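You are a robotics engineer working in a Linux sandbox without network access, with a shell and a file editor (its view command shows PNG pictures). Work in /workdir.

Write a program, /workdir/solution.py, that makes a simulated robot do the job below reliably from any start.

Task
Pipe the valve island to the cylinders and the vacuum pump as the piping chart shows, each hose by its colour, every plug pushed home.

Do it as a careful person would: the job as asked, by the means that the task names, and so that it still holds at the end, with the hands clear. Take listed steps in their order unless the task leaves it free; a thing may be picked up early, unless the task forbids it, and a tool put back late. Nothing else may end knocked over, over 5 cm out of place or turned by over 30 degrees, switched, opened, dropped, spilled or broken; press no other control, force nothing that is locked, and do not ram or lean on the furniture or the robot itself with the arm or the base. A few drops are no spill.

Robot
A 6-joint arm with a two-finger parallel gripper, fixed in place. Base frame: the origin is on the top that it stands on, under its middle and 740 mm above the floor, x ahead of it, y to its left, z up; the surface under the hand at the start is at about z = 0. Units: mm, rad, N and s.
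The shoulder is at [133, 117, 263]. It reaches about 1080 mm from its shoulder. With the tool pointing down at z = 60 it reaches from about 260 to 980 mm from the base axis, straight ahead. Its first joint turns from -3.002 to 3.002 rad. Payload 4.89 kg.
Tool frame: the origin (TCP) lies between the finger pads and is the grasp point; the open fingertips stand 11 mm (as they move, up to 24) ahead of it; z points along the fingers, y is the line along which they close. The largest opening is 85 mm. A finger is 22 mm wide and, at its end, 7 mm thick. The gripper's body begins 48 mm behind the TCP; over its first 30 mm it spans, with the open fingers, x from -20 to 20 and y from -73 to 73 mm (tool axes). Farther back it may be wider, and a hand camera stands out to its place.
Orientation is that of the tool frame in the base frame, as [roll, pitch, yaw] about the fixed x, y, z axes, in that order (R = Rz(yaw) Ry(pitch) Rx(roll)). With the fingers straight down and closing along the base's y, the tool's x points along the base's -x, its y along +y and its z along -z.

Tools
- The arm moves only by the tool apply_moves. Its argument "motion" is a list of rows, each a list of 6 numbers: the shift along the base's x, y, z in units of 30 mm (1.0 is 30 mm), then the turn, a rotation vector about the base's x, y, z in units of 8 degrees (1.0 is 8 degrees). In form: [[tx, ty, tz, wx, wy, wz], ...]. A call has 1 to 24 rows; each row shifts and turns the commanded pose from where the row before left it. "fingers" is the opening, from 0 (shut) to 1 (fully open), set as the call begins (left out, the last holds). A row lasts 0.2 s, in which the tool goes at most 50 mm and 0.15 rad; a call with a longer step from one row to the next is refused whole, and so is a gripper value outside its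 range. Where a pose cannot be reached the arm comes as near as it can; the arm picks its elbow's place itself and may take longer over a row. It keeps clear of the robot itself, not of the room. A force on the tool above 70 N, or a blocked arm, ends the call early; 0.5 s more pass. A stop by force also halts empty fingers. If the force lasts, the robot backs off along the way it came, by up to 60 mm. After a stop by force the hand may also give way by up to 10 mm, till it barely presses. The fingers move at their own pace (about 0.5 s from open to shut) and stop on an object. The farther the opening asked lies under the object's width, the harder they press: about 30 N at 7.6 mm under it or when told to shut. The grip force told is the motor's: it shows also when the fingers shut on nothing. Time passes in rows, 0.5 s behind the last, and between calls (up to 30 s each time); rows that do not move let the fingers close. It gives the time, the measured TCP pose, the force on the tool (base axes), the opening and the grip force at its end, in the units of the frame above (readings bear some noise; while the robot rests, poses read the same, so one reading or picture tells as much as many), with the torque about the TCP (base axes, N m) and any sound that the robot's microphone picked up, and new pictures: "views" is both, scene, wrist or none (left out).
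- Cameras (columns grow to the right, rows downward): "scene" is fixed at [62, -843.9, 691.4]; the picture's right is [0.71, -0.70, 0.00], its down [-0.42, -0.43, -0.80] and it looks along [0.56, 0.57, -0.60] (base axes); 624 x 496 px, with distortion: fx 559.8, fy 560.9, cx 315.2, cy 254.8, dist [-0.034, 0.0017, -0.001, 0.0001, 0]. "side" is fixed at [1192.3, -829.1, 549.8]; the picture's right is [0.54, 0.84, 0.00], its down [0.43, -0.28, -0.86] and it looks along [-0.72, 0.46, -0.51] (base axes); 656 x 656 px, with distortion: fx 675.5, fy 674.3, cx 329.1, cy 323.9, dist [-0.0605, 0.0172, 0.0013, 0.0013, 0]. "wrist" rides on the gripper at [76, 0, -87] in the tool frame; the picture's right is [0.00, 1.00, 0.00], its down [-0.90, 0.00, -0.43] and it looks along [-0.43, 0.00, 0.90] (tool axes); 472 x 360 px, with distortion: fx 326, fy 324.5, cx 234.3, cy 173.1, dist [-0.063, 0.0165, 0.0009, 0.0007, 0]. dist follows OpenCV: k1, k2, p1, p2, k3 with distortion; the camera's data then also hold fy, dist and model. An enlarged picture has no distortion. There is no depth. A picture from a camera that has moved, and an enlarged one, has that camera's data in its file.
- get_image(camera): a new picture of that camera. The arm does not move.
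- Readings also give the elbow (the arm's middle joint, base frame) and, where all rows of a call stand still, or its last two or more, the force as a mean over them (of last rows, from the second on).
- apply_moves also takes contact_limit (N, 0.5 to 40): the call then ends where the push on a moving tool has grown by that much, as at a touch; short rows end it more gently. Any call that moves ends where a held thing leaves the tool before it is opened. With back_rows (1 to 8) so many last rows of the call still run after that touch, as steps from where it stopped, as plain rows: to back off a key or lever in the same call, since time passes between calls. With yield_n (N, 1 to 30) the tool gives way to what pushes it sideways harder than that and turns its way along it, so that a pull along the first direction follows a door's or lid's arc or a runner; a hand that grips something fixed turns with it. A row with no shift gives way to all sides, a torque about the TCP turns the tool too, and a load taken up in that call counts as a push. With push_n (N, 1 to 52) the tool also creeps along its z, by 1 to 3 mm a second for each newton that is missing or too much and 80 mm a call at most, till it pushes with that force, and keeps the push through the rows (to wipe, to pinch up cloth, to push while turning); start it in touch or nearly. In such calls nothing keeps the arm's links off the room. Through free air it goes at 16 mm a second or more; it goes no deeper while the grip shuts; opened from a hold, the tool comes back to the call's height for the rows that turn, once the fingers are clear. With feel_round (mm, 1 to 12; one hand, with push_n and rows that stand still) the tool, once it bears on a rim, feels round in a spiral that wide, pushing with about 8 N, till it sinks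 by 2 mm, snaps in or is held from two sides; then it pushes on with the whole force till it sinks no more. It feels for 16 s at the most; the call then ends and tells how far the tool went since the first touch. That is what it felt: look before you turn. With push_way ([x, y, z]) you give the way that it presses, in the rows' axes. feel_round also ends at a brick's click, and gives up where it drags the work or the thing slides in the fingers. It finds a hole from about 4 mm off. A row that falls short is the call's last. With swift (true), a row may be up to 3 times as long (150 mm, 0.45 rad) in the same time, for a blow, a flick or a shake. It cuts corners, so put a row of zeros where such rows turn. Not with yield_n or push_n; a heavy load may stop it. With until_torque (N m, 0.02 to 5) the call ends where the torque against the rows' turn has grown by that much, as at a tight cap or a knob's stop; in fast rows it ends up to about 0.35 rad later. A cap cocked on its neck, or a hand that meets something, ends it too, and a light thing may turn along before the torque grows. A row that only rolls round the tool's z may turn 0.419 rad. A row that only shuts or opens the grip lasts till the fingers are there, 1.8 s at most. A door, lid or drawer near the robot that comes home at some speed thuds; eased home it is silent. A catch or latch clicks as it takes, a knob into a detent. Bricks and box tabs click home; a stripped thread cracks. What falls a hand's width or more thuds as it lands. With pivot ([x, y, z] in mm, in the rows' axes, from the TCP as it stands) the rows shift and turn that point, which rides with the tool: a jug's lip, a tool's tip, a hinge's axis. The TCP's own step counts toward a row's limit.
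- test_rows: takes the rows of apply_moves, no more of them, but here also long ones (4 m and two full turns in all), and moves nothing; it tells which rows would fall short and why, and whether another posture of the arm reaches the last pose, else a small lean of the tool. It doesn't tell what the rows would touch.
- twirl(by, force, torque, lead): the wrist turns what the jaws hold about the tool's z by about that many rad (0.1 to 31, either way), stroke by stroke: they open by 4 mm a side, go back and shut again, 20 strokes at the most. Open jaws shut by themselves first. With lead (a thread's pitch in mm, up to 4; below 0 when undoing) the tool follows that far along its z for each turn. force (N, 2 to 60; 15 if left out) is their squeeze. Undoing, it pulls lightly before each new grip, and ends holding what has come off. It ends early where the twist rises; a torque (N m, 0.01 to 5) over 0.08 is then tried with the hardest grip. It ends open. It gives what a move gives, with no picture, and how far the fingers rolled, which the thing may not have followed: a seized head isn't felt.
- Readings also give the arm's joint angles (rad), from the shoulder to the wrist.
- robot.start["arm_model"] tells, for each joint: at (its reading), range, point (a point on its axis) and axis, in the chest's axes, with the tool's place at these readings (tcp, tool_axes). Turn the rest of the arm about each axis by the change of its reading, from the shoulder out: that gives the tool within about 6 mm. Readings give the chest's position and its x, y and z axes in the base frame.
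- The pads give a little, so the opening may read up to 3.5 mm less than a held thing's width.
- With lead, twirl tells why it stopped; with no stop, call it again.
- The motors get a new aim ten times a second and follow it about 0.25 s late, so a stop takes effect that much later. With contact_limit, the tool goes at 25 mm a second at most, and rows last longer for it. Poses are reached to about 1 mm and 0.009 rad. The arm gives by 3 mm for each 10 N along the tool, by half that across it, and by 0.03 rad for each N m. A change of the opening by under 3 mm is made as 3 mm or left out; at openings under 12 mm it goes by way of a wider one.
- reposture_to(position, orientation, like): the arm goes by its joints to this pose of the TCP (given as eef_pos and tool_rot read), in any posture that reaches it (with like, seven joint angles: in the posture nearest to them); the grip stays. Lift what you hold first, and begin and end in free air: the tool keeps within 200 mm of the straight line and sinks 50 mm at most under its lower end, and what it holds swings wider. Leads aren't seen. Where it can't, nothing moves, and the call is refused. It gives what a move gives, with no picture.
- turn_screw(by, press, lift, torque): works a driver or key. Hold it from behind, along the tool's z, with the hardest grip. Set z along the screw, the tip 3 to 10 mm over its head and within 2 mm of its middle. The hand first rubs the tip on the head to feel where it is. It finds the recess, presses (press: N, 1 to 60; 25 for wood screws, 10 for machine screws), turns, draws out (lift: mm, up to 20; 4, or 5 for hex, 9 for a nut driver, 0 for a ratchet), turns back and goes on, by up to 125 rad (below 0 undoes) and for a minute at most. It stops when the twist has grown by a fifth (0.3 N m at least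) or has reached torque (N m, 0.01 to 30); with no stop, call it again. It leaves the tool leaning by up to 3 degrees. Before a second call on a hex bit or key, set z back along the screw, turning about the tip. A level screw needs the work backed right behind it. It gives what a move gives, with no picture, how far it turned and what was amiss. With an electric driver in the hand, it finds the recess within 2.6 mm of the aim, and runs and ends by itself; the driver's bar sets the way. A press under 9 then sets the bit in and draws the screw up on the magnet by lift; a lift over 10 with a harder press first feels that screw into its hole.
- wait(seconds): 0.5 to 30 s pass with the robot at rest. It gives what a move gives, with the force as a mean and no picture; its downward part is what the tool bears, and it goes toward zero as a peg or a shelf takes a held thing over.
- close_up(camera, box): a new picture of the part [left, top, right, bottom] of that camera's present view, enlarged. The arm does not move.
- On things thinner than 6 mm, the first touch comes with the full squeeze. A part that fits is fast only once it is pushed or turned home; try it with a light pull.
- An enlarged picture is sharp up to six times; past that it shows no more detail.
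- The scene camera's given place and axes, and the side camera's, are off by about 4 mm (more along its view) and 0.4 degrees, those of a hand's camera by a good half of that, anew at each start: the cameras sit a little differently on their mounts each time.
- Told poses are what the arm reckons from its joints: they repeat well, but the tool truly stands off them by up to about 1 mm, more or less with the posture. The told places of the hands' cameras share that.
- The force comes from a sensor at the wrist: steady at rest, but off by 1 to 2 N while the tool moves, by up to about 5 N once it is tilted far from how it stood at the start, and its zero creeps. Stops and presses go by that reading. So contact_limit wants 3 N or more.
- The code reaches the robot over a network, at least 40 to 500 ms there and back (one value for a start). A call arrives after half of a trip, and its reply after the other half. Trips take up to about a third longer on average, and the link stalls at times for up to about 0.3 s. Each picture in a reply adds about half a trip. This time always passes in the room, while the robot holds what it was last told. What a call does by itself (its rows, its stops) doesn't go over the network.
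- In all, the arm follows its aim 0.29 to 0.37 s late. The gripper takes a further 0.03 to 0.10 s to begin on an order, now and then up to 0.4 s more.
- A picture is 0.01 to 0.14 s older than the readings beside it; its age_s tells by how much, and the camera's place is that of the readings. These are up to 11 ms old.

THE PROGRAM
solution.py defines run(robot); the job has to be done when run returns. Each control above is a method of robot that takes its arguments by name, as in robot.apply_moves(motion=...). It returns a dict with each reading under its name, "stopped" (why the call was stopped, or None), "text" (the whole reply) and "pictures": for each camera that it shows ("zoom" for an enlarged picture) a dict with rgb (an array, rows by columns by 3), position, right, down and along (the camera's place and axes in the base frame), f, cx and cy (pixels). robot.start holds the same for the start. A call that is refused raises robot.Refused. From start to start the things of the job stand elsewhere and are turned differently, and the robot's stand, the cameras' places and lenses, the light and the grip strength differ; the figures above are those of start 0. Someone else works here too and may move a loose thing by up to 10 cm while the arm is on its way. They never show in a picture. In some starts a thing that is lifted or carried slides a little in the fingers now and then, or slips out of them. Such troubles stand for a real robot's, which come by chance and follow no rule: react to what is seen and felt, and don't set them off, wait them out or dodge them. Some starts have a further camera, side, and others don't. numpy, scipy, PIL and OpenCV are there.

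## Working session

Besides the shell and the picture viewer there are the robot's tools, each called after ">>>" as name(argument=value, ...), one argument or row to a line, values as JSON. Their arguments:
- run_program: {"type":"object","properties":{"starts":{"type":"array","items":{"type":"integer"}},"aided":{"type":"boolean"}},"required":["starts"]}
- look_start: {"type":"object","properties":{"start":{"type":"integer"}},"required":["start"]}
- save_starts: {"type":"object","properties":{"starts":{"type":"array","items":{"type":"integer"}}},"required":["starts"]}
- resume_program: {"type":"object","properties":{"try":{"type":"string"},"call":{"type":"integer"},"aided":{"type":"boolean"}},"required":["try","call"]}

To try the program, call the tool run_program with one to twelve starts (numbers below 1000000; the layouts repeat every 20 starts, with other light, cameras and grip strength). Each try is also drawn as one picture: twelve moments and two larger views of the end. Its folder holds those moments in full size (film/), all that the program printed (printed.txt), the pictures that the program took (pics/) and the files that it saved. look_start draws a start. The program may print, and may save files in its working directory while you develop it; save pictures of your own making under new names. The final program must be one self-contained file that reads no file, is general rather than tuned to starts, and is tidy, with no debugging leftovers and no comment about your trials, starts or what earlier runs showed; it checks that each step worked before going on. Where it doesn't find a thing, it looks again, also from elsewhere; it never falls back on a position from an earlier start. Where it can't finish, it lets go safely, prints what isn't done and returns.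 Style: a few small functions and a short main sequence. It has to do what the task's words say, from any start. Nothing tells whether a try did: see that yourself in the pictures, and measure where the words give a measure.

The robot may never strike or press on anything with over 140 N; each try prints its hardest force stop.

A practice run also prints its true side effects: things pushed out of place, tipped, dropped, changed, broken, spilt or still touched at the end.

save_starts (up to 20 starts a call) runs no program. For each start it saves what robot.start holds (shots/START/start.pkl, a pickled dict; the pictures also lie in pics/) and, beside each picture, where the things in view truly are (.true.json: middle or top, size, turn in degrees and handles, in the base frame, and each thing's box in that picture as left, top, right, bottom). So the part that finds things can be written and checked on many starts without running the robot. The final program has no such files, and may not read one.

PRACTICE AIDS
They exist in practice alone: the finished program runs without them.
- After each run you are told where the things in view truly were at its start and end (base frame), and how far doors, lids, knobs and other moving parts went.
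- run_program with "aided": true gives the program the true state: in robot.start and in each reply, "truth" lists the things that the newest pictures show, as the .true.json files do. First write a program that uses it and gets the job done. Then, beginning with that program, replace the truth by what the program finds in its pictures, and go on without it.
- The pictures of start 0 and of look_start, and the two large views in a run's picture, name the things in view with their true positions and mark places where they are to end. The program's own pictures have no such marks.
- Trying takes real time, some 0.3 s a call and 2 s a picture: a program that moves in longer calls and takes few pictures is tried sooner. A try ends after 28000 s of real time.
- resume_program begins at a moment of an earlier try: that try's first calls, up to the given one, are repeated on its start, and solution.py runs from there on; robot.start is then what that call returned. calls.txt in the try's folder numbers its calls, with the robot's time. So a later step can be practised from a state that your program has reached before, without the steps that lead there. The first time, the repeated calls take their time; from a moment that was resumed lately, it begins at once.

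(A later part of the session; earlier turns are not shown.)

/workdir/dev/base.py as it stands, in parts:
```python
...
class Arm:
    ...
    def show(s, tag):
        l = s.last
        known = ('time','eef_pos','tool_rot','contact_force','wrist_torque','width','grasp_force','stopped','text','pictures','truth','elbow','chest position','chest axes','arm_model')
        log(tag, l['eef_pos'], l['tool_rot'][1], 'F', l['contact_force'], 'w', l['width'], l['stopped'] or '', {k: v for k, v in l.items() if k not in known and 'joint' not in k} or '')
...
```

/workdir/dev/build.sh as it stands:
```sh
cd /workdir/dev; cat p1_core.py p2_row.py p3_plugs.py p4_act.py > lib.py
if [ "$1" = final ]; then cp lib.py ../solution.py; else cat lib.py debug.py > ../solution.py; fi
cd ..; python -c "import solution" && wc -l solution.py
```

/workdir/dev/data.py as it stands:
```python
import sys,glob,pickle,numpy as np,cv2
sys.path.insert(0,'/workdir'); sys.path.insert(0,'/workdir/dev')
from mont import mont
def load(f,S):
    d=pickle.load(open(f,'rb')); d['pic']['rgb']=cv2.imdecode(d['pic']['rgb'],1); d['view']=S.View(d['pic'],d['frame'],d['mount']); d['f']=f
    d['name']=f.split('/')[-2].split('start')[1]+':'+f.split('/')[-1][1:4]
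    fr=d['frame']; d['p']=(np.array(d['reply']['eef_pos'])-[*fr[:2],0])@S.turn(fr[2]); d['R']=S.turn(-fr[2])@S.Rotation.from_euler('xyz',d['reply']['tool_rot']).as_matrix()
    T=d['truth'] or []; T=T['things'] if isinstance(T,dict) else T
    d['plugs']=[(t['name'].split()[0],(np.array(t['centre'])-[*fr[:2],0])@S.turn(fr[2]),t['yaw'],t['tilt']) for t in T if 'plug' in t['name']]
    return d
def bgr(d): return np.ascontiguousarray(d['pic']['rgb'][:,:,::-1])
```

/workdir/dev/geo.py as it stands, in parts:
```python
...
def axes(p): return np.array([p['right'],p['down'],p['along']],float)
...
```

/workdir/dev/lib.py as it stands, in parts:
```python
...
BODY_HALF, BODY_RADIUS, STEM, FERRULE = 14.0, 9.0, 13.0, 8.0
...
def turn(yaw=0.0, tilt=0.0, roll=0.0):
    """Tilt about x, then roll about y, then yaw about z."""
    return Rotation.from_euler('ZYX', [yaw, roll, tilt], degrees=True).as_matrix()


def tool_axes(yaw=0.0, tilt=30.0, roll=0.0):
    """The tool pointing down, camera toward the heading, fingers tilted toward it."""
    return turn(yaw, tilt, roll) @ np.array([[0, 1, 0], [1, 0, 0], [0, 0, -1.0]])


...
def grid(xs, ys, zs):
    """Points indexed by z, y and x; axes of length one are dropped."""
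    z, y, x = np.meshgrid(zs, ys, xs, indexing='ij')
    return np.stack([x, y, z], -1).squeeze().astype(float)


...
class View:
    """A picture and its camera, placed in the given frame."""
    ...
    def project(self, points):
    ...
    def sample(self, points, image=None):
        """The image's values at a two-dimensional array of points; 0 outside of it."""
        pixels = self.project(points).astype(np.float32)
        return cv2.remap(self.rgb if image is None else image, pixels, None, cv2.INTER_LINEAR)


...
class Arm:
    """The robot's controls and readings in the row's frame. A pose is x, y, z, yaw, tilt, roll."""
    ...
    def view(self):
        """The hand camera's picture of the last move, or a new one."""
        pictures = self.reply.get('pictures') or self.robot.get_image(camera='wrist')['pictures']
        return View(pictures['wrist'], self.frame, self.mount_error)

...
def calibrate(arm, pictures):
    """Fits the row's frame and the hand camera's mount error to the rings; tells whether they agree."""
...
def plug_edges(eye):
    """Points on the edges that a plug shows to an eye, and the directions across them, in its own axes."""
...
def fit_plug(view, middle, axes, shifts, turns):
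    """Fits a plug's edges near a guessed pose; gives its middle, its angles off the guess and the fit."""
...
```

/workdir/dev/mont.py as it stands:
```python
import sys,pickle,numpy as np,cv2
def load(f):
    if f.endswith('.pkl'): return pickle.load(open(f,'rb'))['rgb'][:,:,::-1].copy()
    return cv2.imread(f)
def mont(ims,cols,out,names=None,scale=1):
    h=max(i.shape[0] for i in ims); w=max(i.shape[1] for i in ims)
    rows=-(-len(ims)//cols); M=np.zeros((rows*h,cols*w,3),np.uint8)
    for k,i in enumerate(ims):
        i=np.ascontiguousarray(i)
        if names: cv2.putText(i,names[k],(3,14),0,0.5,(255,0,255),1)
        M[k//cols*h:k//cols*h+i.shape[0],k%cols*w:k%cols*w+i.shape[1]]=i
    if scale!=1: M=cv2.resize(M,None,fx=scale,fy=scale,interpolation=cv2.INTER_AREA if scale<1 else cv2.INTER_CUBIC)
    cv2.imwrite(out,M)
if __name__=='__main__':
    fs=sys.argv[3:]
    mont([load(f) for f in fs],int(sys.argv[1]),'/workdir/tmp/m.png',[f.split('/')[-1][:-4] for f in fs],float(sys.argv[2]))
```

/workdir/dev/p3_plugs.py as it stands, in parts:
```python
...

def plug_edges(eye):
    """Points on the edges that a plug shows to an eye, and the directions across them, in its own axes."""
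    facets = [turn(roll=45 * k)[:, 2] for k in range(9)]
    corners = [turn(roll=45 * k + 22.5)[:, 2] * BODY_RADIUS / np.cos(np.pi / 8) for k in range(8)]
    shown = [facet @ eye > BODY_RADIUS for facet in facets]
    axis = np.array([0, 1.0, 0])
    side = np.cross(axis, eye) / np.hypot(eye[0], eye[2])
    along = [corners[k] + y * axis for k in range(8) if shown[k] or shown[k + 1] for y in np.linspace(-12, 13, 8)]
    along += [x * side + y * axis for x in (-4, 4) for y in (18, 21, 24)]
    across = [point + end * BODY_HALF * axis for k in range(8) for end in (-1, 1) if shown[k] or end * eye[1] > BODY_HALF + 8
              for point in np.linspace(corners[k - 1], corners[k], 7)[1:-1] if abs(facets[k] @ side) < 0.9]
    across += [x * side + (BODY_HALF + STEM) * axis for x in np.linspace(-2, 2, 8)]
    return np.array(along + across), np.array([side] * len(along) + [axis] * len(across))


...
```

```bash
cd /workdir/dev; cat > /tmp/a.py <<'E'
import sys; sys.path.insert(0,'/workdir/dev')
from data import *
import lib as S
np.set_printoptions(precision=1,suppress=True)
ims=[];names=[]
for n in '2:023 2:040 2:133 2:227 9:085 9:244'.split():
    a,b=n.split(':'); d=load('/workdir/runs/007_start%s/v%s_zoom.pkl'%(a,b),S); v=d['view']
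    col,c,yaw,tilt=min(d['plugs'],key=lambda p:np.linalg.norm(p[1]-d['p']))
    A=S.turn(yaw,tilt-90); mid=c-2.5*A[:,1]
    m,an,q=S.fit_plug(v,mid,A,S.grid(np.arange(-2.4,2.5,.6),np.arange(-10,8,.6),np.arange(-6,11,2.)),[(0,p,0) for p in range(-20,21,5)])
    print(n,m-mid,an,q,tilt,v.focal)
    B=A@S.turn(*an); pts,_=S.plug_edges((v.position-m)@B); im=np.uint8(255*(bgr(d)/255.)**.7)
    for p in v.project(m+pts@B.T): cv2.circle(im,(int(p[0]+.5),int(p[1]+.5)),1,(255,0,255),-1)
    ims.append(im[:,90:380]); names.append(n)
mont(ims,3,'/workdir/tmp/m.png',names,1.7)
E
python /tmp/a.py
```

```text
2:023 [ 1.3  0.5 -0.1] [-0.5  2.3  1.4] 0.6358523368835449 90 [701.5 701.5]
2:040 [ 0.   0.3 -0. ] [0.3 2.3 1.7] 0.5038256049156189 90 [697.9 697.9]
2:133 [ 0.   0.1 -2.1] [ 0.4 -6.4 -3.4] 0.566716194152832 100 [701.5 701.5]
2:227 [ 0.   0.1 -0.1] [ 1.  -0.8 -3.4] 0.5189090967178345 104 [758.4 758.4]
9:085 [-0.1 -1.2  0.3] [-0.2  2.5  3.1] 0.5576528310775757 91 [693.8 693.8]
9:244 [-1.  -0.8  2.3] [ -9.2 -13.2  17.2] 0.41378113627433777 105 [711.3 711.3]
```

View /workdir/tmp/m.png

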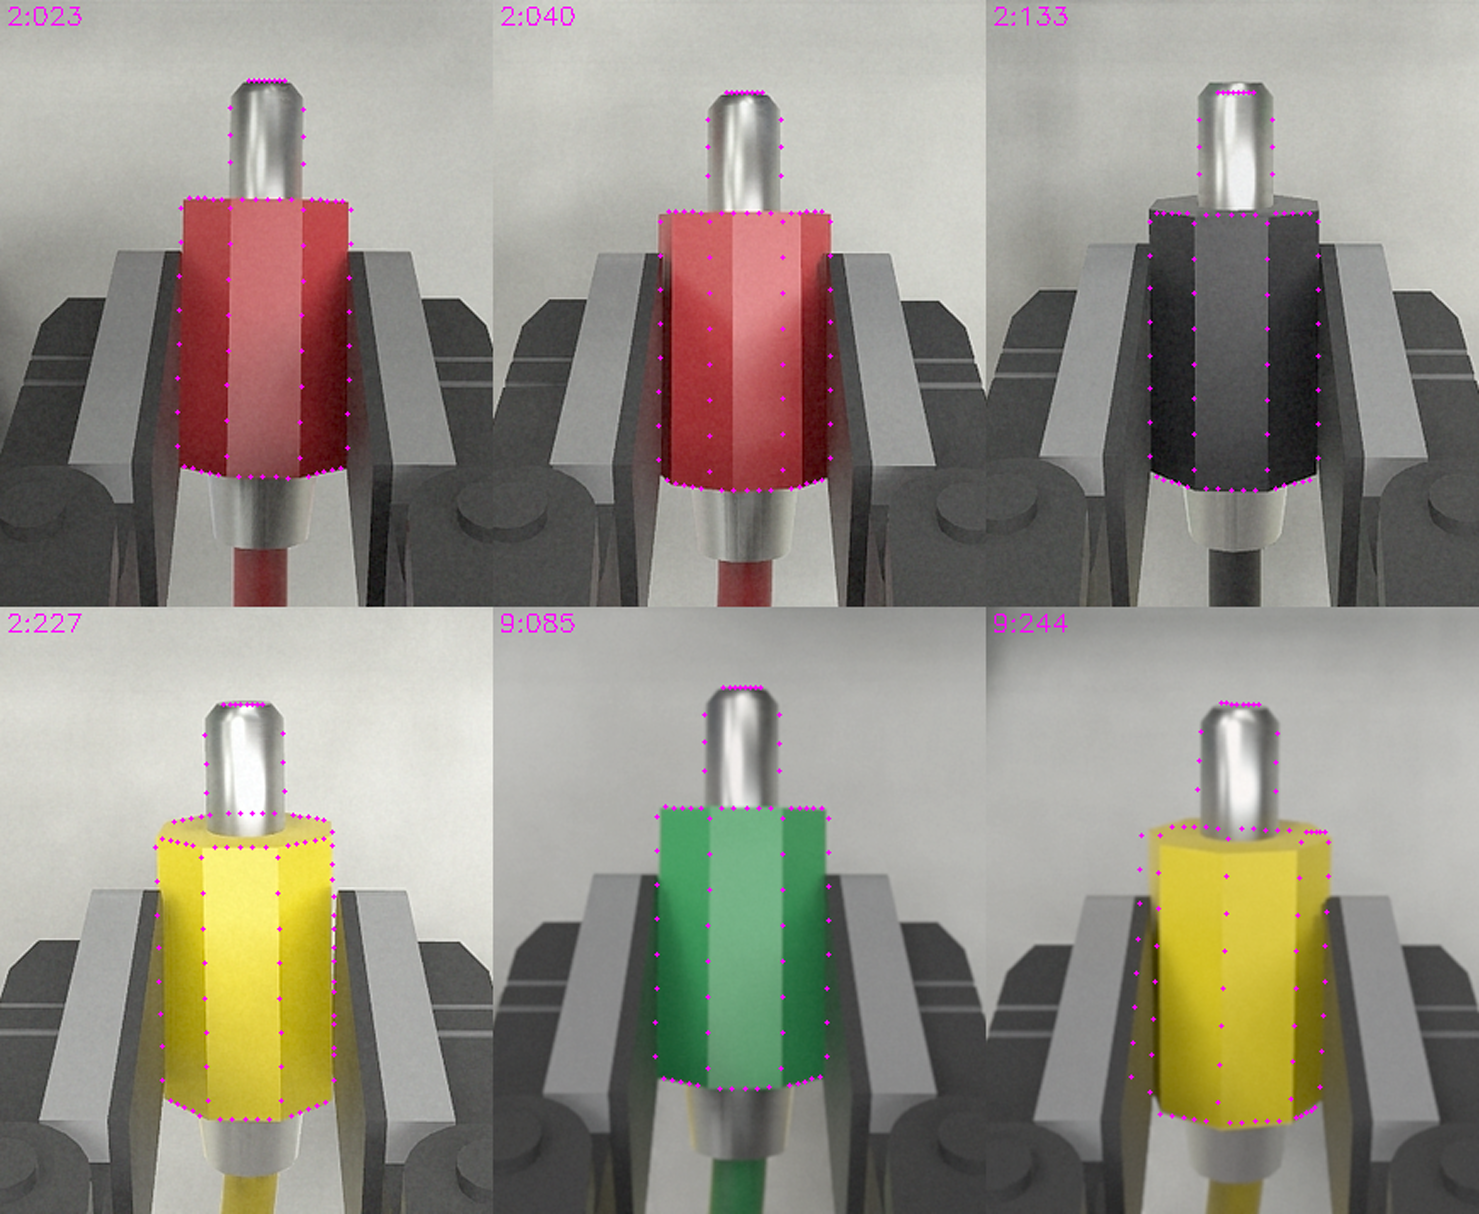

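```bash
cd /workdir/dev; python - <<'E'
s=open('p3_plugs.py').read()
s=s[:s.index('def plug_edges')]+'''def plug_edges(eyes, rolls):
    """Points on the edges that a rolled plug shows to each eye, and the directions across them, in its own axes."""
    facing = np.arctan2(eyes[:, :1], eyes[:, 2:])
    facet = np.pi / 4
    first_corner = (np.radians(rolls) + facet / 2 - facing) % facet

    def around(angles, y, radius=None):
        if radius is None:
            radius = BODY_RADIUS / np.cos((angles - first_corner) % facet - facet / 2)
        return np.stack(np.broadcast_arrays(radius * np.sin(facing + angles), y, radius * np.cos(facing + angles)), -1)

    def skyline(angles, y, radius=None):
        return around(np.where((eyes[:, 1:2] - y) * y > 0, np.pi - angles, angles), y, radius)

    flanks = np.array([-1.52, 1.52])
    along = [around(first_corner + facet * np.arange(-2, 2), y) for y in np.linspace(-12, 13, 8)]
    along += [around(flanks, y, 4) for y in np.linspace(18, 25, 6)] + [around(flanks, y, 7.75 + y / 8) for y in (-19, -21)]
    across = [around(np.linspace(-1.1, 1.1, 12), y) for y in (-BODY_HALF, BODY_HALF)]
    across += [skyline(np.array([-1.1, -0.9, -0.7, 0.7, 0.9, 1.1]), BODY_HALF),
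               skyline(np.linspace(-0.8, 0.8, 12), BODY_HALF + STEM, TIP),
               around(np.linspace(-0.5, 0.5, 8), -BODY_HALF - FERRULE, 5)]
    along, across = np.hstack(along), np.hstack(across)
    normals = [np.broadcast_to(around(np.pi / 2, 0, 1), along.shape), np.broadcast_to([0, 1, 0], across.shape)]
    return np.hstack([along, across]), np.hstack(normals)

TIP=2.6; SAT=2; PEN=1
def fit_plug(view, middle, axes, reach):
    """Fits a plug's edges near a guessed pose; gives its middle, its yaw and pitch off the guess, and the fit."""
    pixel = np.linalg.norm(middle - view.position) / view.focal[0]
    coarse, fine = ((blur, cv2.GaussianBlur(np.sqrt(view.rgb), (0, 0), blur / pixel)) for blur in np.maximum([0.3, 0.18], 0.7 * pixel))

    def contrast(poses, blur, image):
        turned = axes @ Rotation.from_euler('ZX', poses[:, 3:5], degrees=True).as_matrix()
        places = middle + poses[:, None, :3] @ axes.T
        points, normals = plug_edges(((view.position - places) @ turned)[:, 0], poses[:, 5:])
        sides = [view.sample(places + (points + side * normals) @ turned.transpose(0, 2, 1), image) for side in (-blur, blur)]
        step = np.linalg.norm(sides[0] - sides[1], axis=-1)
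        return (step / (step + SAT)).mean(1) - PEN * abs(poses[:, 2:5]) @ [0.003, 0.001, 0.001]

    sideways = np.array(list(product(np.arange(-3, 3.1, 0.3), [0], [0], (-3, 0, 3), [0], range(-21, 22, 3))))
    lengthways = np.array(list(product([0], np.arange(-12, 8, 0.4), np.linspace(-1, 1, 9) * reach, [0], np.linspace(-3, 3, 13) * reach, [0])))
    pose = np.zeros(6)
    for steps in (sideways, lengthways, sideways, lengthways / 3):
        pose = pose + steps[contrast(pose + steps, *coarse).argmax()]
    fit = minimize(lambda pose: -contrast(pose[None], *fine)[0], pose, method='Nelder-Mead',
                   options={'initial_simplex': pose + np.eye(7, 6) * [0.2, 0.2, 0.7, 1, 1.5, 2], 'xatol': 0.05})
    return middle + axes @ fit.x[:3], fit.x[3:5], -fit.fun
'''
open('p3_plugs.py','w').write(s)
E
sh build.sh; cat > t_hand.py <<'E'
from data import *
import lib as S, time, os
np.set_printoptions(precision=1,suppress=True,linewidth=200)
for a in sys.argv[2:]: k,v=a.split('='); setattr(S,k,float(v))
t=time.time(); ALL=[]
for run in sorted(glob.glob(sys.argv[1])):
    s=int(run.split('start')[1])
    class R: start=pickle.load(open('/workdir/shots/%d/start.pkl'%(s%20),'rb'))
    arm=S.Arm(R); W=[load(f,S) for f in sorted(glob.glob(run+'/v*wrist.pkl'))[:5]]
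    if len(W)<5: continue
    arm.frame=W[4]['frame']
    ok=S.calibrate(arm,[d['pic'] for d in W[:4]]); E=[]
    for f in sorted(glob.glob(run+'/v*zoom.pkl')):
        d=load(f,S); re=lambda p:(S.turn(d['frame'][2])@p+[*(d['frame']-arm.frame)[:2],0])@S.turn(arm.frame[2])
        if not d['plugs'] or d['reply']['width']<15: continue
        col,c,yaw,tilt=min(d['plugs'],key=lambda p:np.linalg.norm(p[1]-d['p']))
        rng=np.random.default_rng(len(ALL)+len(E))
        A=d['R']@S.tool_axes().T@S.turn(0,tilt-90+rng.uniform(-8,8)); mid=re(c)-2.5*A[:,1]; mid-=A[:,0]*((mid-re(d['p']))@A[:,0]); mid+=A@[0,*rng.uniform(-3,3,2)]
        m,an,q=S.fit_plug(S.View(d['pic'],arm.frame,arm.mount_error),mid,A,6)
        ax=A@S.turn(*an)
        e=np.r_[((m-mid)@A)[0],m+2.5*ax[:,1]-re(c),np.degrees(np.arcsin(ax[2,1]))-(tilt-90),np.degrees(-ax[0,1])-yaw,q*100]; E.append(e)
        if abs(e[3])>1.5 or abs(e[4])>3 or q<.42: print('   ',d['name'],col,'err',e,'tilt',tilt,an)
    if E: print(run[-7:],np.median(E,0),np.std(E,0)); ALL+=E
A=np.array(ALL); print(len(A),A.mean(0),A.std(0),'tip z',np.std(A[:,3]+A[:,4]*.43),(time.time()-t)/len(A))
E
python t_hand.py '/workdir/runs/00[57]*' > /tmp/o1 & python t_hand.py '/workdir/runs/00[57]*' SAT=4 PEN=0.5 > /tmp/o2; wait; cat /tmp/o1 /tmp/o2
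```

```text
838 solution.py
_start0 [-0.5 -0.3  0.8  0.   0.1 -0.1 55.5] [0.1 0.3 0.4 0.3 0.5 0.2 2.1]
    10:054 green err [ 2.   2.5 -0.9 -0.8 -3.8 -0.5 51.5] tilt 90 [0.1 2.2]
    10:068 green err [ 1.7  1.6 -0.6 -1.1 -4.   0.2 50.9] tilt 91 [-0.1 -0.3]
    10:110 yellow err [ 1.6  2.2 -0.9 -1.  -3.2 -0.3 53.5] tilt 90 [ 0.5 -5.9]
    10:140 black err [ 2.1  2.2 -1.5 -2.2 -3.3  0.3 58.1] tilt 90 [ 0.1 -4.5]
start10 [ 1.9  2.2 -0.9  0.  -0.2 -0.2 52.7] [0.2 0.3 0.3 0.9 1.8 0.4 2.1]
start17 [ 1.1  1.2 -0.1  0.2 -0.1  0.  55.8] [0.2 0.3 0.3 0.5 0.6 0.6 3.3]
start19 [ 1.   0.9 -0.7 -0.2 -0.1 -0.2 55.3] [0.2 0.3 0.3 0.2 0.5 1.  3.8]
_start6 [ 0.7  0.8 -1.1 -0.3 -0.8 -0.1 53.8] [0.1 0.3 0.4 0.5 1.2 0.2 2. ]
    9:075 blue err [-1.6 -1.8 -0.9 -1.9 -3.7 -0.8 52.7] tilt 91 [ -0.  -10.6]
_start9 [-1.4 -1.2 -0.9 -0.3 -0.1  0.7 52.8] [0.4 0.5 0.2 0.7 1.6 0.6 1.9]
_start2 [ 1.2  1.4  0.3 -0.1  0.1  0.2 57.1] [0.2 0.2 0.3 0.4 0.6 0.3 3.3]
    9:089 green err [-0.9 -0.9 -2.2 -1.1 -3.6 -0.6 52.4] tilt 92 [-0.5 -2.2]
    9:093 green err [-0.7 -0.3 -1.7 -1.  -3.4 -0.2 51.5] tilt 92 [-0.1  0.3]
    9:248 yellow err [-0.8 -0.2 -1.5 -2.  -2.5 -3.4 41.7] tilt 105 [-0.7 -6.5]
_start9 [-1.1 -0.8 -1.2 -0.2 -0.1 -0.1 52.4] [0.2 0.4 0.4 0.6 1.4 1.3 4.1]
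83 [ 0.4  0.6 -0.5 -0.2 -0.5 -0.1 54.1] [1.1 1.1 0.8 0.6 1.2 0.8 3.6] tip z 1.0223208775843238 0.4492649629891637
    0:013 red err [-0.4  0.   0.5 -0.4  0.6  0.1 40.2] tilt 90 [ 0.1 -1.8]
    0:027 red err [-0.4 -0.2  1.1 -0.3  0.2  0.2 39. ] tilt 90 [0.2 0. ]
    0:041 green err [-0.6 -0.3  1.4 -0.5  0.2 -0.3 38.3] tilt 90 [0.4 4. ]
    0:055 green err [-0.5 -0.9  0.5  0.2 -0.3 -0.1 36.7] tilt 90 [0.  6.4]
    0:069 blue err [-0.3 -0.6  1.5 -0.2  0.3 -0.4 40.8] tilt 90 [-0.3 -6.7]
    0:099 yellow err [-0.6 -0.5  1.   0.2 -0.1  0.1 39.9] tilt 90 [-0.  -4.7]
    0:142 black err [-0.4 -0.1  0.3  0.4  0.2 -0.1 40.7] tilt 90 [-0.5 -1.9]
_start0 [-0.5 -0.3  0.8 -0.   0.2 -0.  40. ] [0.1 0.3 0.4 0.3 0.5 0.2 1.9]
    10:013 red err [ 2.2  2.7 -0.9  0.3 -0.2 -0.2 39.8] tilt 90 [-0.2  2.5]
    10:027 red err [ 1.9  2.1 -0.7  0.3 -0.1  0.2 37.2] tilt 90 [ 0.1 -5.9]
    10:041 green err [ 1.8  2.1 -1.1  0.6  0.  -0.2 37.5] tilt 90 [-0.  -7.3]
    10:054 green err [ 2.   2.5 -0.9 -0.8 -3.8 -0.5 36.1] tilt 90 [0.1 2.2]
    10:068 green err [ 1.7  1.6 -0.6 -1.1 -4.   0.2 35.7] tilt 91 [-0.1 -0.3]
    10:082 blue err [ 1.9  2.2 -1.2 -0.2 -0.5 -0.1 37.5] tilt 91 [-0.1 -6.7]
    10:096 blue err [ 1.9  2.3 -0.8  0.1  0.5  0.8 36.2] tilt 86 [-2.1 -4.8]
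    10:110 yellow err [ 1.6  2.3 -0.4  0.5  0.1 -0.4 38.5] tilt 90 [ 0.4 -2.6]
    10:140 black err [ 2.1  2.2 -1.5 -2.2 -3.7  0.4 42.8] tilt 90 [ 0.2 -5. ]
    10:154 black err [ 1.9  1.6 -1.6 -0.9 -3.5 -0.8 38.1] tilt 90 [-0.5 -9.1]
start10 [ 1.9  2.2 -0.9 -0.1 -0.4 -0.1 37.5] [0.2 0.3 0.4 0.9 1.8 0.4 2. ]
    17:027 red err [ 0.7  1.4  0.   0.2  0.4 -0.5 39.8] tilt 90 [-0.3  1.7]
    17:041 green err [ 1.   0.8 -0.4  0.4  0.2 -0.4 38.9] tilt 90 [-0.   3.8]
    17:070 blue err [ 1.1  0.9 -0.7  0.6  0.4  0.  40.4] tilt 90 [-0.  -4.1]
    17:084 blue err [ 1.1  0.8 -0.   0.3 -0.7  0.7 39.6] tilt 87 [0.7 1.5]
    17:098 yellow err [ 0.9  1.2  0.   0.3  0.2  0.2 40.3] tilt 90 [ 0.1 -2.5]
    17:112 yellow err [ 1.4  1.8 -0.2  0.6 -0.7 -0.1 40.8] tilt 91 [0.2 2.1]
    17:126 black err [ 1.2  1.2 -0.6 -1.1 -1.7  1.1 32.5] tilt 110 [0.2 3.7]
start17 [ 1.1  1.2 -0.1  0.3  0.   0.  40.3] [0.2 0.3 0.3 0.5 0.7 0.6 3.1]
    19:027 red err [ 0.9  0.7 -0.9 -0.2  0.6 -0.5 40.7] tilt 90 [-0.3 -5.4]
    19:041 green err [ 1.3  0.9 -0.3 -0.2  0.7 -0.1 39.1] tilt 89 [-0.   8.2]
    19:055 green err [ 1.   1.4 -1.2 -0.3 -0.4 -0.6 41.2] tilt 91 [-0.2  3.5]
    19:069 blue err [ 1.   1.4 -0.7 -1.1 -2.4 -0.5 35.2] tilt 90 [-0.4 -8.7]
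    19:083 blue err [ 1.   0.7 -0.6  0.1 -0.2 -0.4 39.2] tilt 91 [0.5 5. ]
    19:097 yellow err [ 0.8  0.8 -0.9 -0.   0.1  1.2 39.4] tilt 84 [1. 1.]
    19:125 black err [ 0.9  0.8 -0.8 -0.4 -1.3 -2.6 35.2] tilt 110 [-0.5  1.2]
start19 [ 1.   0.9 -0.7 -0.2  0.1 -0.2 40. ] [0.2 0.3 0.2 0.4 0.9 1.  3.4]
    6:027 red err [ 0.8  0.7 -1.2  0.1  0.1 -0.3 38.2] tilt 90 [-0.4 -0. ]
    6:041 green err [ 0.8  1.  -1.1 -1.  -3.   0.  36.5] tilt 90 [ 0.1 -3.2]
    6:055 green err [ 0.6  0.5 -1.1  0.4  0.2  0.3 37.6] tilt 90 [ 0.4 -3.3]
    6:101 yellow err [ 0.6  0.9 -1.8 -1.3 -2.6 -0.5 35.9] tilt 89 [-0.2 -9.7]
    6:115 yellow err [ 0.6  0.4 -1.  -0.3  0.4  0.2 39.9] tilt 87 [-0.6 -4. ]
    6:129 black err [ 0.7  1.2 -1.7 -1.  -2.7 -0.1 41.6] tilt 90 [-0.1 -5.2]
    6:143 black err [ 0.8  1.2 -1.2 -0.2 -0.9 -0.2 40. ] tilt 93 [-0.   5.3]
_start6 [ 0.7  0.8 -1.1 -0.3 -0.6 -0.  39.1] [0.1 0.3 0.4 0.5 1.3 0.3 2.2]
    9:013 red err [-1.4 -0.9 -1.4  0.2  0.7  0.7 37.2] tilt 90 [-0.2 -0.6]
    9:075 blue err [-1.5 -1.8 -0.9 -1.9 -4.1 -0.7 37.4] tilt 91 [  0.1 -11. ]
    9:105 yellow err [-1.5 -1.4 -0.9 -0.3  0.1  0.2 36.1] tilt 90 [-0.4 -3.9]
    9:119 yellow err [-1.4 -1.4 -0.7 -0.3 -0.1 -0.3 40.3] tilt 91 [-0.3  1.3]
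    9:133 black err [-1.5 -0.9 -1.  -0.3 -2.1  0.8 37.2] tilt 100 [-0.3  0.3]
    9:147 black err [-0.7 -0.5 -0.8 -0.1  0.4  0.5 41.8] tilt 90 [-0.7 -4.4]
_start9 [-1.4 -1.2 -0.9 -0.3 -0.   0.4 37.3] [0.3 0.4 0.2 0.7 1.7 0.5 2. ]
    2:078 green err [ 1.1  1.6 -0.1  0.4  0.5 -0.3 39.9] tilt 89 [ 0.5 -4.4]
    2:129 black err [ 1.4  1.6  0.2 -0.4 -1.2  0.3 41.9] tilt 100 [0.2 2.1]
    2:133 black err [ 1.1  1.1  0.8  0.  -0.9 -0.1 40.8] tilt 100 [ 0.1 -2.3]
    2:137 black err [ 1.5  1.4 -0.1 -0.5 -0.6  0.3 41.5] tilt 100 [0.1 2. ]
    2:141 black err [ 1.6  1.4  0.7 -0.3 -0.7  0.3 40.5] tilt 100 [0.2 1.1]
    2:162 black err [ 1.4  1.3  0.8  0.1 -1.   0.2 40.7] tilt 100 [-0.  -2.4]
    2:210 yellow err [ 1.2  1.2  0.9  0.8 -0.1 -0.5 41.8] tilt 90 [ 0.4 -6.9]
    2:227 yellow err [ 0.9  1.   0.2  0.4 -0.6  0.5 34.8] tilt 104 [0.8 7.4]
    2:231 yellow err [ 0.8  1.5  0.7 -0.5 -0.2  0.4 33.1] tilt 105 [ 0.4 -7.1]
_start2 [ 1.2  1.4  0.3 -0.1 -0.1  0.2 41.8] [0.2 0.2 0.3 0.4 0.6 0.3 3.3]
    9:023 red err [-1.3 -1.7 -0.9 -0.2  0.5  0.  39.1] tilt 90 [0.2 1.8]
    9:068 red err [-1.  -0.6 -1.2 -1.  -1.  -2.8 28.9] tilt 105 [-0.9 -0.6]
    9:085 green err [-1.2 -0.9 -1.4  0.5  0.2 -0.  36.8] tilt 91 [-0.1 -1.3]
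    9:089 green err [-0.9 -0.9 -2.2 -1.1 -3.8 -0.6 36.9] tilt 92 [-0.5 -2.3]
    9:093 green err [-0.7 -0.3 -1.7 -1.  -3.5 -0.1 36.3] tilt 92 [-0.1  0.1]
    9:124 green err [-1.2 -1.3 -1.1 -0.4 -0.2  0.3 37.2] tilt 90 [ 0.3 -5.6]
    9:141 blue err [-1.2 -1.4 -1.7 -0.3  0.1 -0.2 37.9] tilt 90 [-0.5  0.2]
    9:158 blue err [-1.3 -0.6 -1.7  0.1  0.  -0.1 34.9] tilt 90 [-0.1 -6.1]
    9:175 black err [-0.8 -0.6 -1.5  0.1 -2.4  0.4 37.3] tilt 101 [0.3 2.2]
    9:179 black err [-1.1 -0.9 -0.8 -0.2 -2.1  0.6 36.6] tilt 101 [ 0.4 -7.4]
    9:196 black err [-0.9 -0.7 -1.  -0.1  0.6 -0.1 41.6] tilt 89 [-0.1 -4. ]
    9:227 yellow err [-1.3 -1.5 -0.8 -0.2  0.4  0.1 37.7] tilt 90 [-0.1  1.7]
    9:244 yellow err [-1.  -1.1 -0.8  0.4 -0.9 -3.5 29.9] tilt 105 [-0.6 -7.5]
    9:248 yellow err [-0.9 -0.3 -1.5 -1.9 -2.5 -3.4 28.2] tilt 105 [-0.6 -6.5]
    9:264 yellow err [-0.8 -0.6 -1.3  0.6  0.3  0.2 37.7] tilt 90 [0.2 1.5]
    9:287 green err [-1.1 -0.7 -1.2 -0.7  0.7 -0.3 38.1] tilt 88 [-0.7 -7.2]
_start9 [-1.  -0.8 -1.2 -0.2 -0.1 -0.1 37. ] [0.2 0.4 0.4 0.6 1.5 1.3 3.6]
83 [ 0.4  0.6 -0.5 -0.2 -0.6 -0.1 39. ] [1.1 1.1 0.8 0.6 1.3 0.8 3.5] tip z 1.0638758388144651 0.4470766308795975
```

```bash
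cd /workdir/dev; python - <<'E'
s=open('p3_plugs.py').read()
s=s.replace('''               around(np.linspace(-0.5, 0.5, 8), -BODY_HALF''','''               around(np.linspace(-0.8, 0.8, 6), BODY_HALF + STEM - CH, 4),
               around(np.linspace(-0.5, 0.5, 8), -BODY_HALF''').replace('TIP=2.6;','TIP=2.6; CH=1.5;')
s=s.replace('''    across = [around(np.linspace(-1.1''','''    along += [around(flanks, BODY_HALF + STEM - CH * part, TIP + (4 - TIP) * part) for part in (0.2, 0.4, 0.6, 0.8)]
    across = [around(np.linspace(-1.1''')
open('p3_plugs.py','w').write(s)
E
sh build.sh; sed -i 's/ or q<.42//' t_hand.py
python t_hand.py '/workdir/runs/00[57]*' > /tmp/o1 & python t_hand.py '/workdir/runs/00[57]*' CH=1.8 TIP=2.5 > /tmp/o2; wait; cat /tmp/o1 /tmp/o2
```

```text
840 solution.py
_start0 [-0.5 -0.3  0.8  0.1  0.1 -0.  54. ] [0.1 0.3 0.4 0.3 0.4 0.2 1.8]
start10 [ 1.9  2.2 -0.8  0.5  0.1 -0.2 52. ] [0.2 0.3 0.3 0.4 0.3 0.4 1.8]
start17 [ 1.2  1.2 -0.1  0.3 -0.1  0.1 54.1] [0.1 0.3 0.3 0.5 0.6 0.6 2.8]
start19 [ 1.   0.9 -0.7 -0.1 -0.  -0.1 54.6] [0.2 0.3 0.3 0.2 0.5 0.9 3.7]
_start6 [ 0.7  0.9 -1.1  0.2  0.4  0.2 52.5] [0.1 0.3 0.3 0.3 0.7 0.3 1.7]
_start9 [-1.4 -1.2 -0.8 -0.2  0.2  0.4 52.3] [0.3 0.5 0.3 0.2 1.  0.6 1.7]
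_start2 [ 1.2  1.4  0.3 -0.  -0.1  0.2 55.5] [0.2 0.2 0.3 0.4 0.8 0.3 2.9]
_start9 [-1.1 -0.8 -1.2  0.1  0.  -0.1 51.9] [0.2 0.4 0.3 0.3 0.9 1.2 4. ]
83 [ 0.4  0.6 -0.4  0.1 -0.1 -0.1 53.2] [1.1 1.1 0.8 0.4 0.7 0.8 3.3] tip z 0.5517451583822568 0.49983553139560194
_start0 [-0.5 -0.3  0.9  0.2  0.3 -0.1 53.3] [0.1 0.3 0.4 0.3 0.4 0.2 1.9]
start10 [ 1.9  2.2 -0.8  0.5  0.3 -0.2 51.1] [0.2 0.3 0.3 0.4 0.3 0.4 1.9]
start17 [ 1.2  1.2 -0.1  0.3 -0.1 -0.  53.5] [0.1 0.3 0.3 0.5 0.7 0.6 2.8]
start19 [ 1.   0.9 -0.6 -0.   0.3 -0.1 53.8] [0.2 0.3 0.3 0.2 0.7 1.  3.6]
_start6 [ 0.7  0.8 -1.1  0.3  0.6  0.1 51.7] [0.1 0.3 0.3 0.3 0.6 0.3 1.7]
_start9 [-1.4 -1.1 -0.8 -0.1  0.6  0.4 51.2] [0.3 0.5 0.3 0.2 1.1 0.6 1.8]
_start2 [ 1.2  1.4  0.3  0.1  0.2  0.2 54.5] [0.2 0.2 0.3 0.4 1.  0.3 3. ]
_start9 [-1.1 -0.7 -1.1  0.2  0.2 -0.1 50.9] [0.2 0.4 0.3 0.3 1.  1.3 3.6]
83 [ 0.4  0.6 -0.4  0.2  0.1 -0.1 52.3] [1.1 1.1 0.8 0.4 0.8 0.8 3.2] tip z 0.5834365264084468 0.5016395471182215
```

```bash
cd /workdir; grep -E '^  #(19[0-9]|23[2-7]) ' runs/007_start2/log.txt | cut -c1-170;  grep -E '^  #(3[3-9]|4[0-2]|9[4-9]) ' runs/007_start9/log.txt | cut -c1-170; cat > dev/show.py <<'E'
# show.py run cols scale n n n ...  (nearest wrist/zoom picture at or after call n)
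from data import *
import lib as S
run=glob.glob('/workdir/runs/'+sys.argv[1])[0]; fs=sorted(glob.glob(run+'/v*.pkl'),key=lambda f:int(f.split('/v')[-1].split('_')[0])); ims=[];names=[]
for n in sys.argv[4:]:
    f=next(f for f in fs if int(f.split('/v')[-1].split('_')[0])>=int(n)); d=load(f,S); ims.append(bgr(d)); names.append(d['name']+' '+d['who'][0])
mont(ims,int(sys.argv[2]),'/workdir/tmp/m.png',names,float(sys.argv[3]))
E
cd dev; python show.py 007_start9 3 0.9 32 45 59 76 100 115
```

```text
  #191 move_by_hose/take 402.0 [  94.7 -133.5   90.6  -15.     9.9    0.1] F [0.3, -0.9, 0.0] w 17.2   
  #192 move_by_hose/take 405.7 [  94.2 -134.3   25.9  -15.     9.8    0. ] F [1.0, -0.2, 1.8] w 17.2   
  #193 move_by_hose/take 407.1 [  93.9 -134.1   25.8  -14.9    9.7   -0.1] F [1.2, -2.4, 2.6] w 5.2   
  #194 move_by_hose/draw_out 410.9 [  87.2 -188.1   31.8  -15.2   10.3    0.2] F [0.1, 3.5, 0.1] w 5.2 stopped in row 4: the force on the tool   
  #195 move_by_hose/put_down 413.7 [ 136.6 -181.2   84.4   -2.8    9.6   -0. ] F [-0.5, -0.7, -0.5] w 5.2   
  #196 move_by_hose/put_down 416.9 [ 136.4 -179.9   29.3   -3.3   10.1   -0.4] F [0.0, -0.5, 0.0] w 5.2   
  #197 move_by_hose/put_down 418.2 [ 136.3 -179.9   29.3   -3.3   10.5   -0.1] F [0.3, -1.0, 0.0] w 15.2   
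  #198 move_by_hose/put_down 420.2 [ 136.6 -179.9   93.8   -3.3   10.4   -0.1] F [0.2, -1.3, -0.1] w 15.2   
  #232 plug_in/push_home 492.3 [250.  -40.3  76.7  -0.4  16.7   0.5] F [0.8, -1.8, -0.4] w 17.5   
  #233 plug_in/push_home 494.0 [250.3 -25.2  77.9  -0.4  16.3  -0.1] F [0.0, -10.8, -0.7] w 17.5   
  #234 plug_in/push_home 497.2 [251.2 -17.5  83.9  -0.6  14.8  -0.5] F [1.4, -2.4, 1.4] w 0.0 stopped in row 12: the force on the tool  
  #235 connect/plug_in 498.5 [251.  -17.5  82.4  -0.6  15.   -0.5] F [-0.1, -1.8, -0.4] w 28.0   
  #236 connect/plug_in 500.4 [250.2 -29.  127.   -0.6  15.   -0.5] F [0.3, -1.3, -0.2] w 28.0   
  #35 move_by_hose/take 68.9 [ -36.5 -125.9   89.9  -45.    10.1    0.1] F [-0.4, 0.2, 0.2] w 17.2   
  #36 move_by_hose/take 72.6 [ -36.8 -124.9   26.   -45.    10.1    0.1] F [-0.2, 0.0, 1.1] w 17.2   
  #37 move_by_hose/take 73.9 [ -36.7 -125.1   25.9  -45.    10.1    0. ] F [-0.2, -0.1, 2.8] w 4.8   
  #38 move_by_hose/draw_out 79.1 [ -58.1 -145.3   97.5  -45.    10.1    0.1] F [-0.4, -0.1, -0.5] w 4.8   
  #39 move_by_hose/put_down 82.4 [  85.4 -140.6   84.3   -0.2    9.8   -0.1] F [-1.3, 0.1, -0.3] w 4.8   
  #40 move_by_hose/put_down 85.7 [  86.6 -140.9   28.4   -0.2    9.8   -0.1] F [-1.1, -0.1, 0.6] w 4.8   
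  #41 move_by_hose/put_down 87.0 [  86.5 -140.9   28.3   -0.1   10.     0.4] F [-0.8, -0.4, 0.7] w 15.2   
  #42 move_by_hose/put_down 89.1 [  85.9 -140.7   92.9   -0.1   10.     0.4] F [-1.2, 0.5, -0.4] w 15.2   
  #94 plug_in/push_home 209.2 [180.  -44.6  69.5   0.1  27.9  -0.2] F [-0.9, 0.0, 0.5] w 18.8   
  #95 plug_in/push_home 211.0 [180.4 -31.4  69.5   0.6  27.7   0.2] F [-0.8, -7.4, -2.3] w 18.8   
  #96 plug_in/push_home 214.3 [179.8 -22.1  71.3   0.3  26.5   0.1] F [-0.4, -30.0, -2.6] w 18.8   
  #97 connect/plug_in 216.4 [179.8 -22.   71.1   0.3  26.7   0.1] F [-0.3, -0.4, 0.9] w 27.5   
  #98 connect/plug_in 218.2 [180.7 -29.  110.2   0.3  28.5   0.1] F [-1.0, 0.0, 0.6] w 27.5   
```

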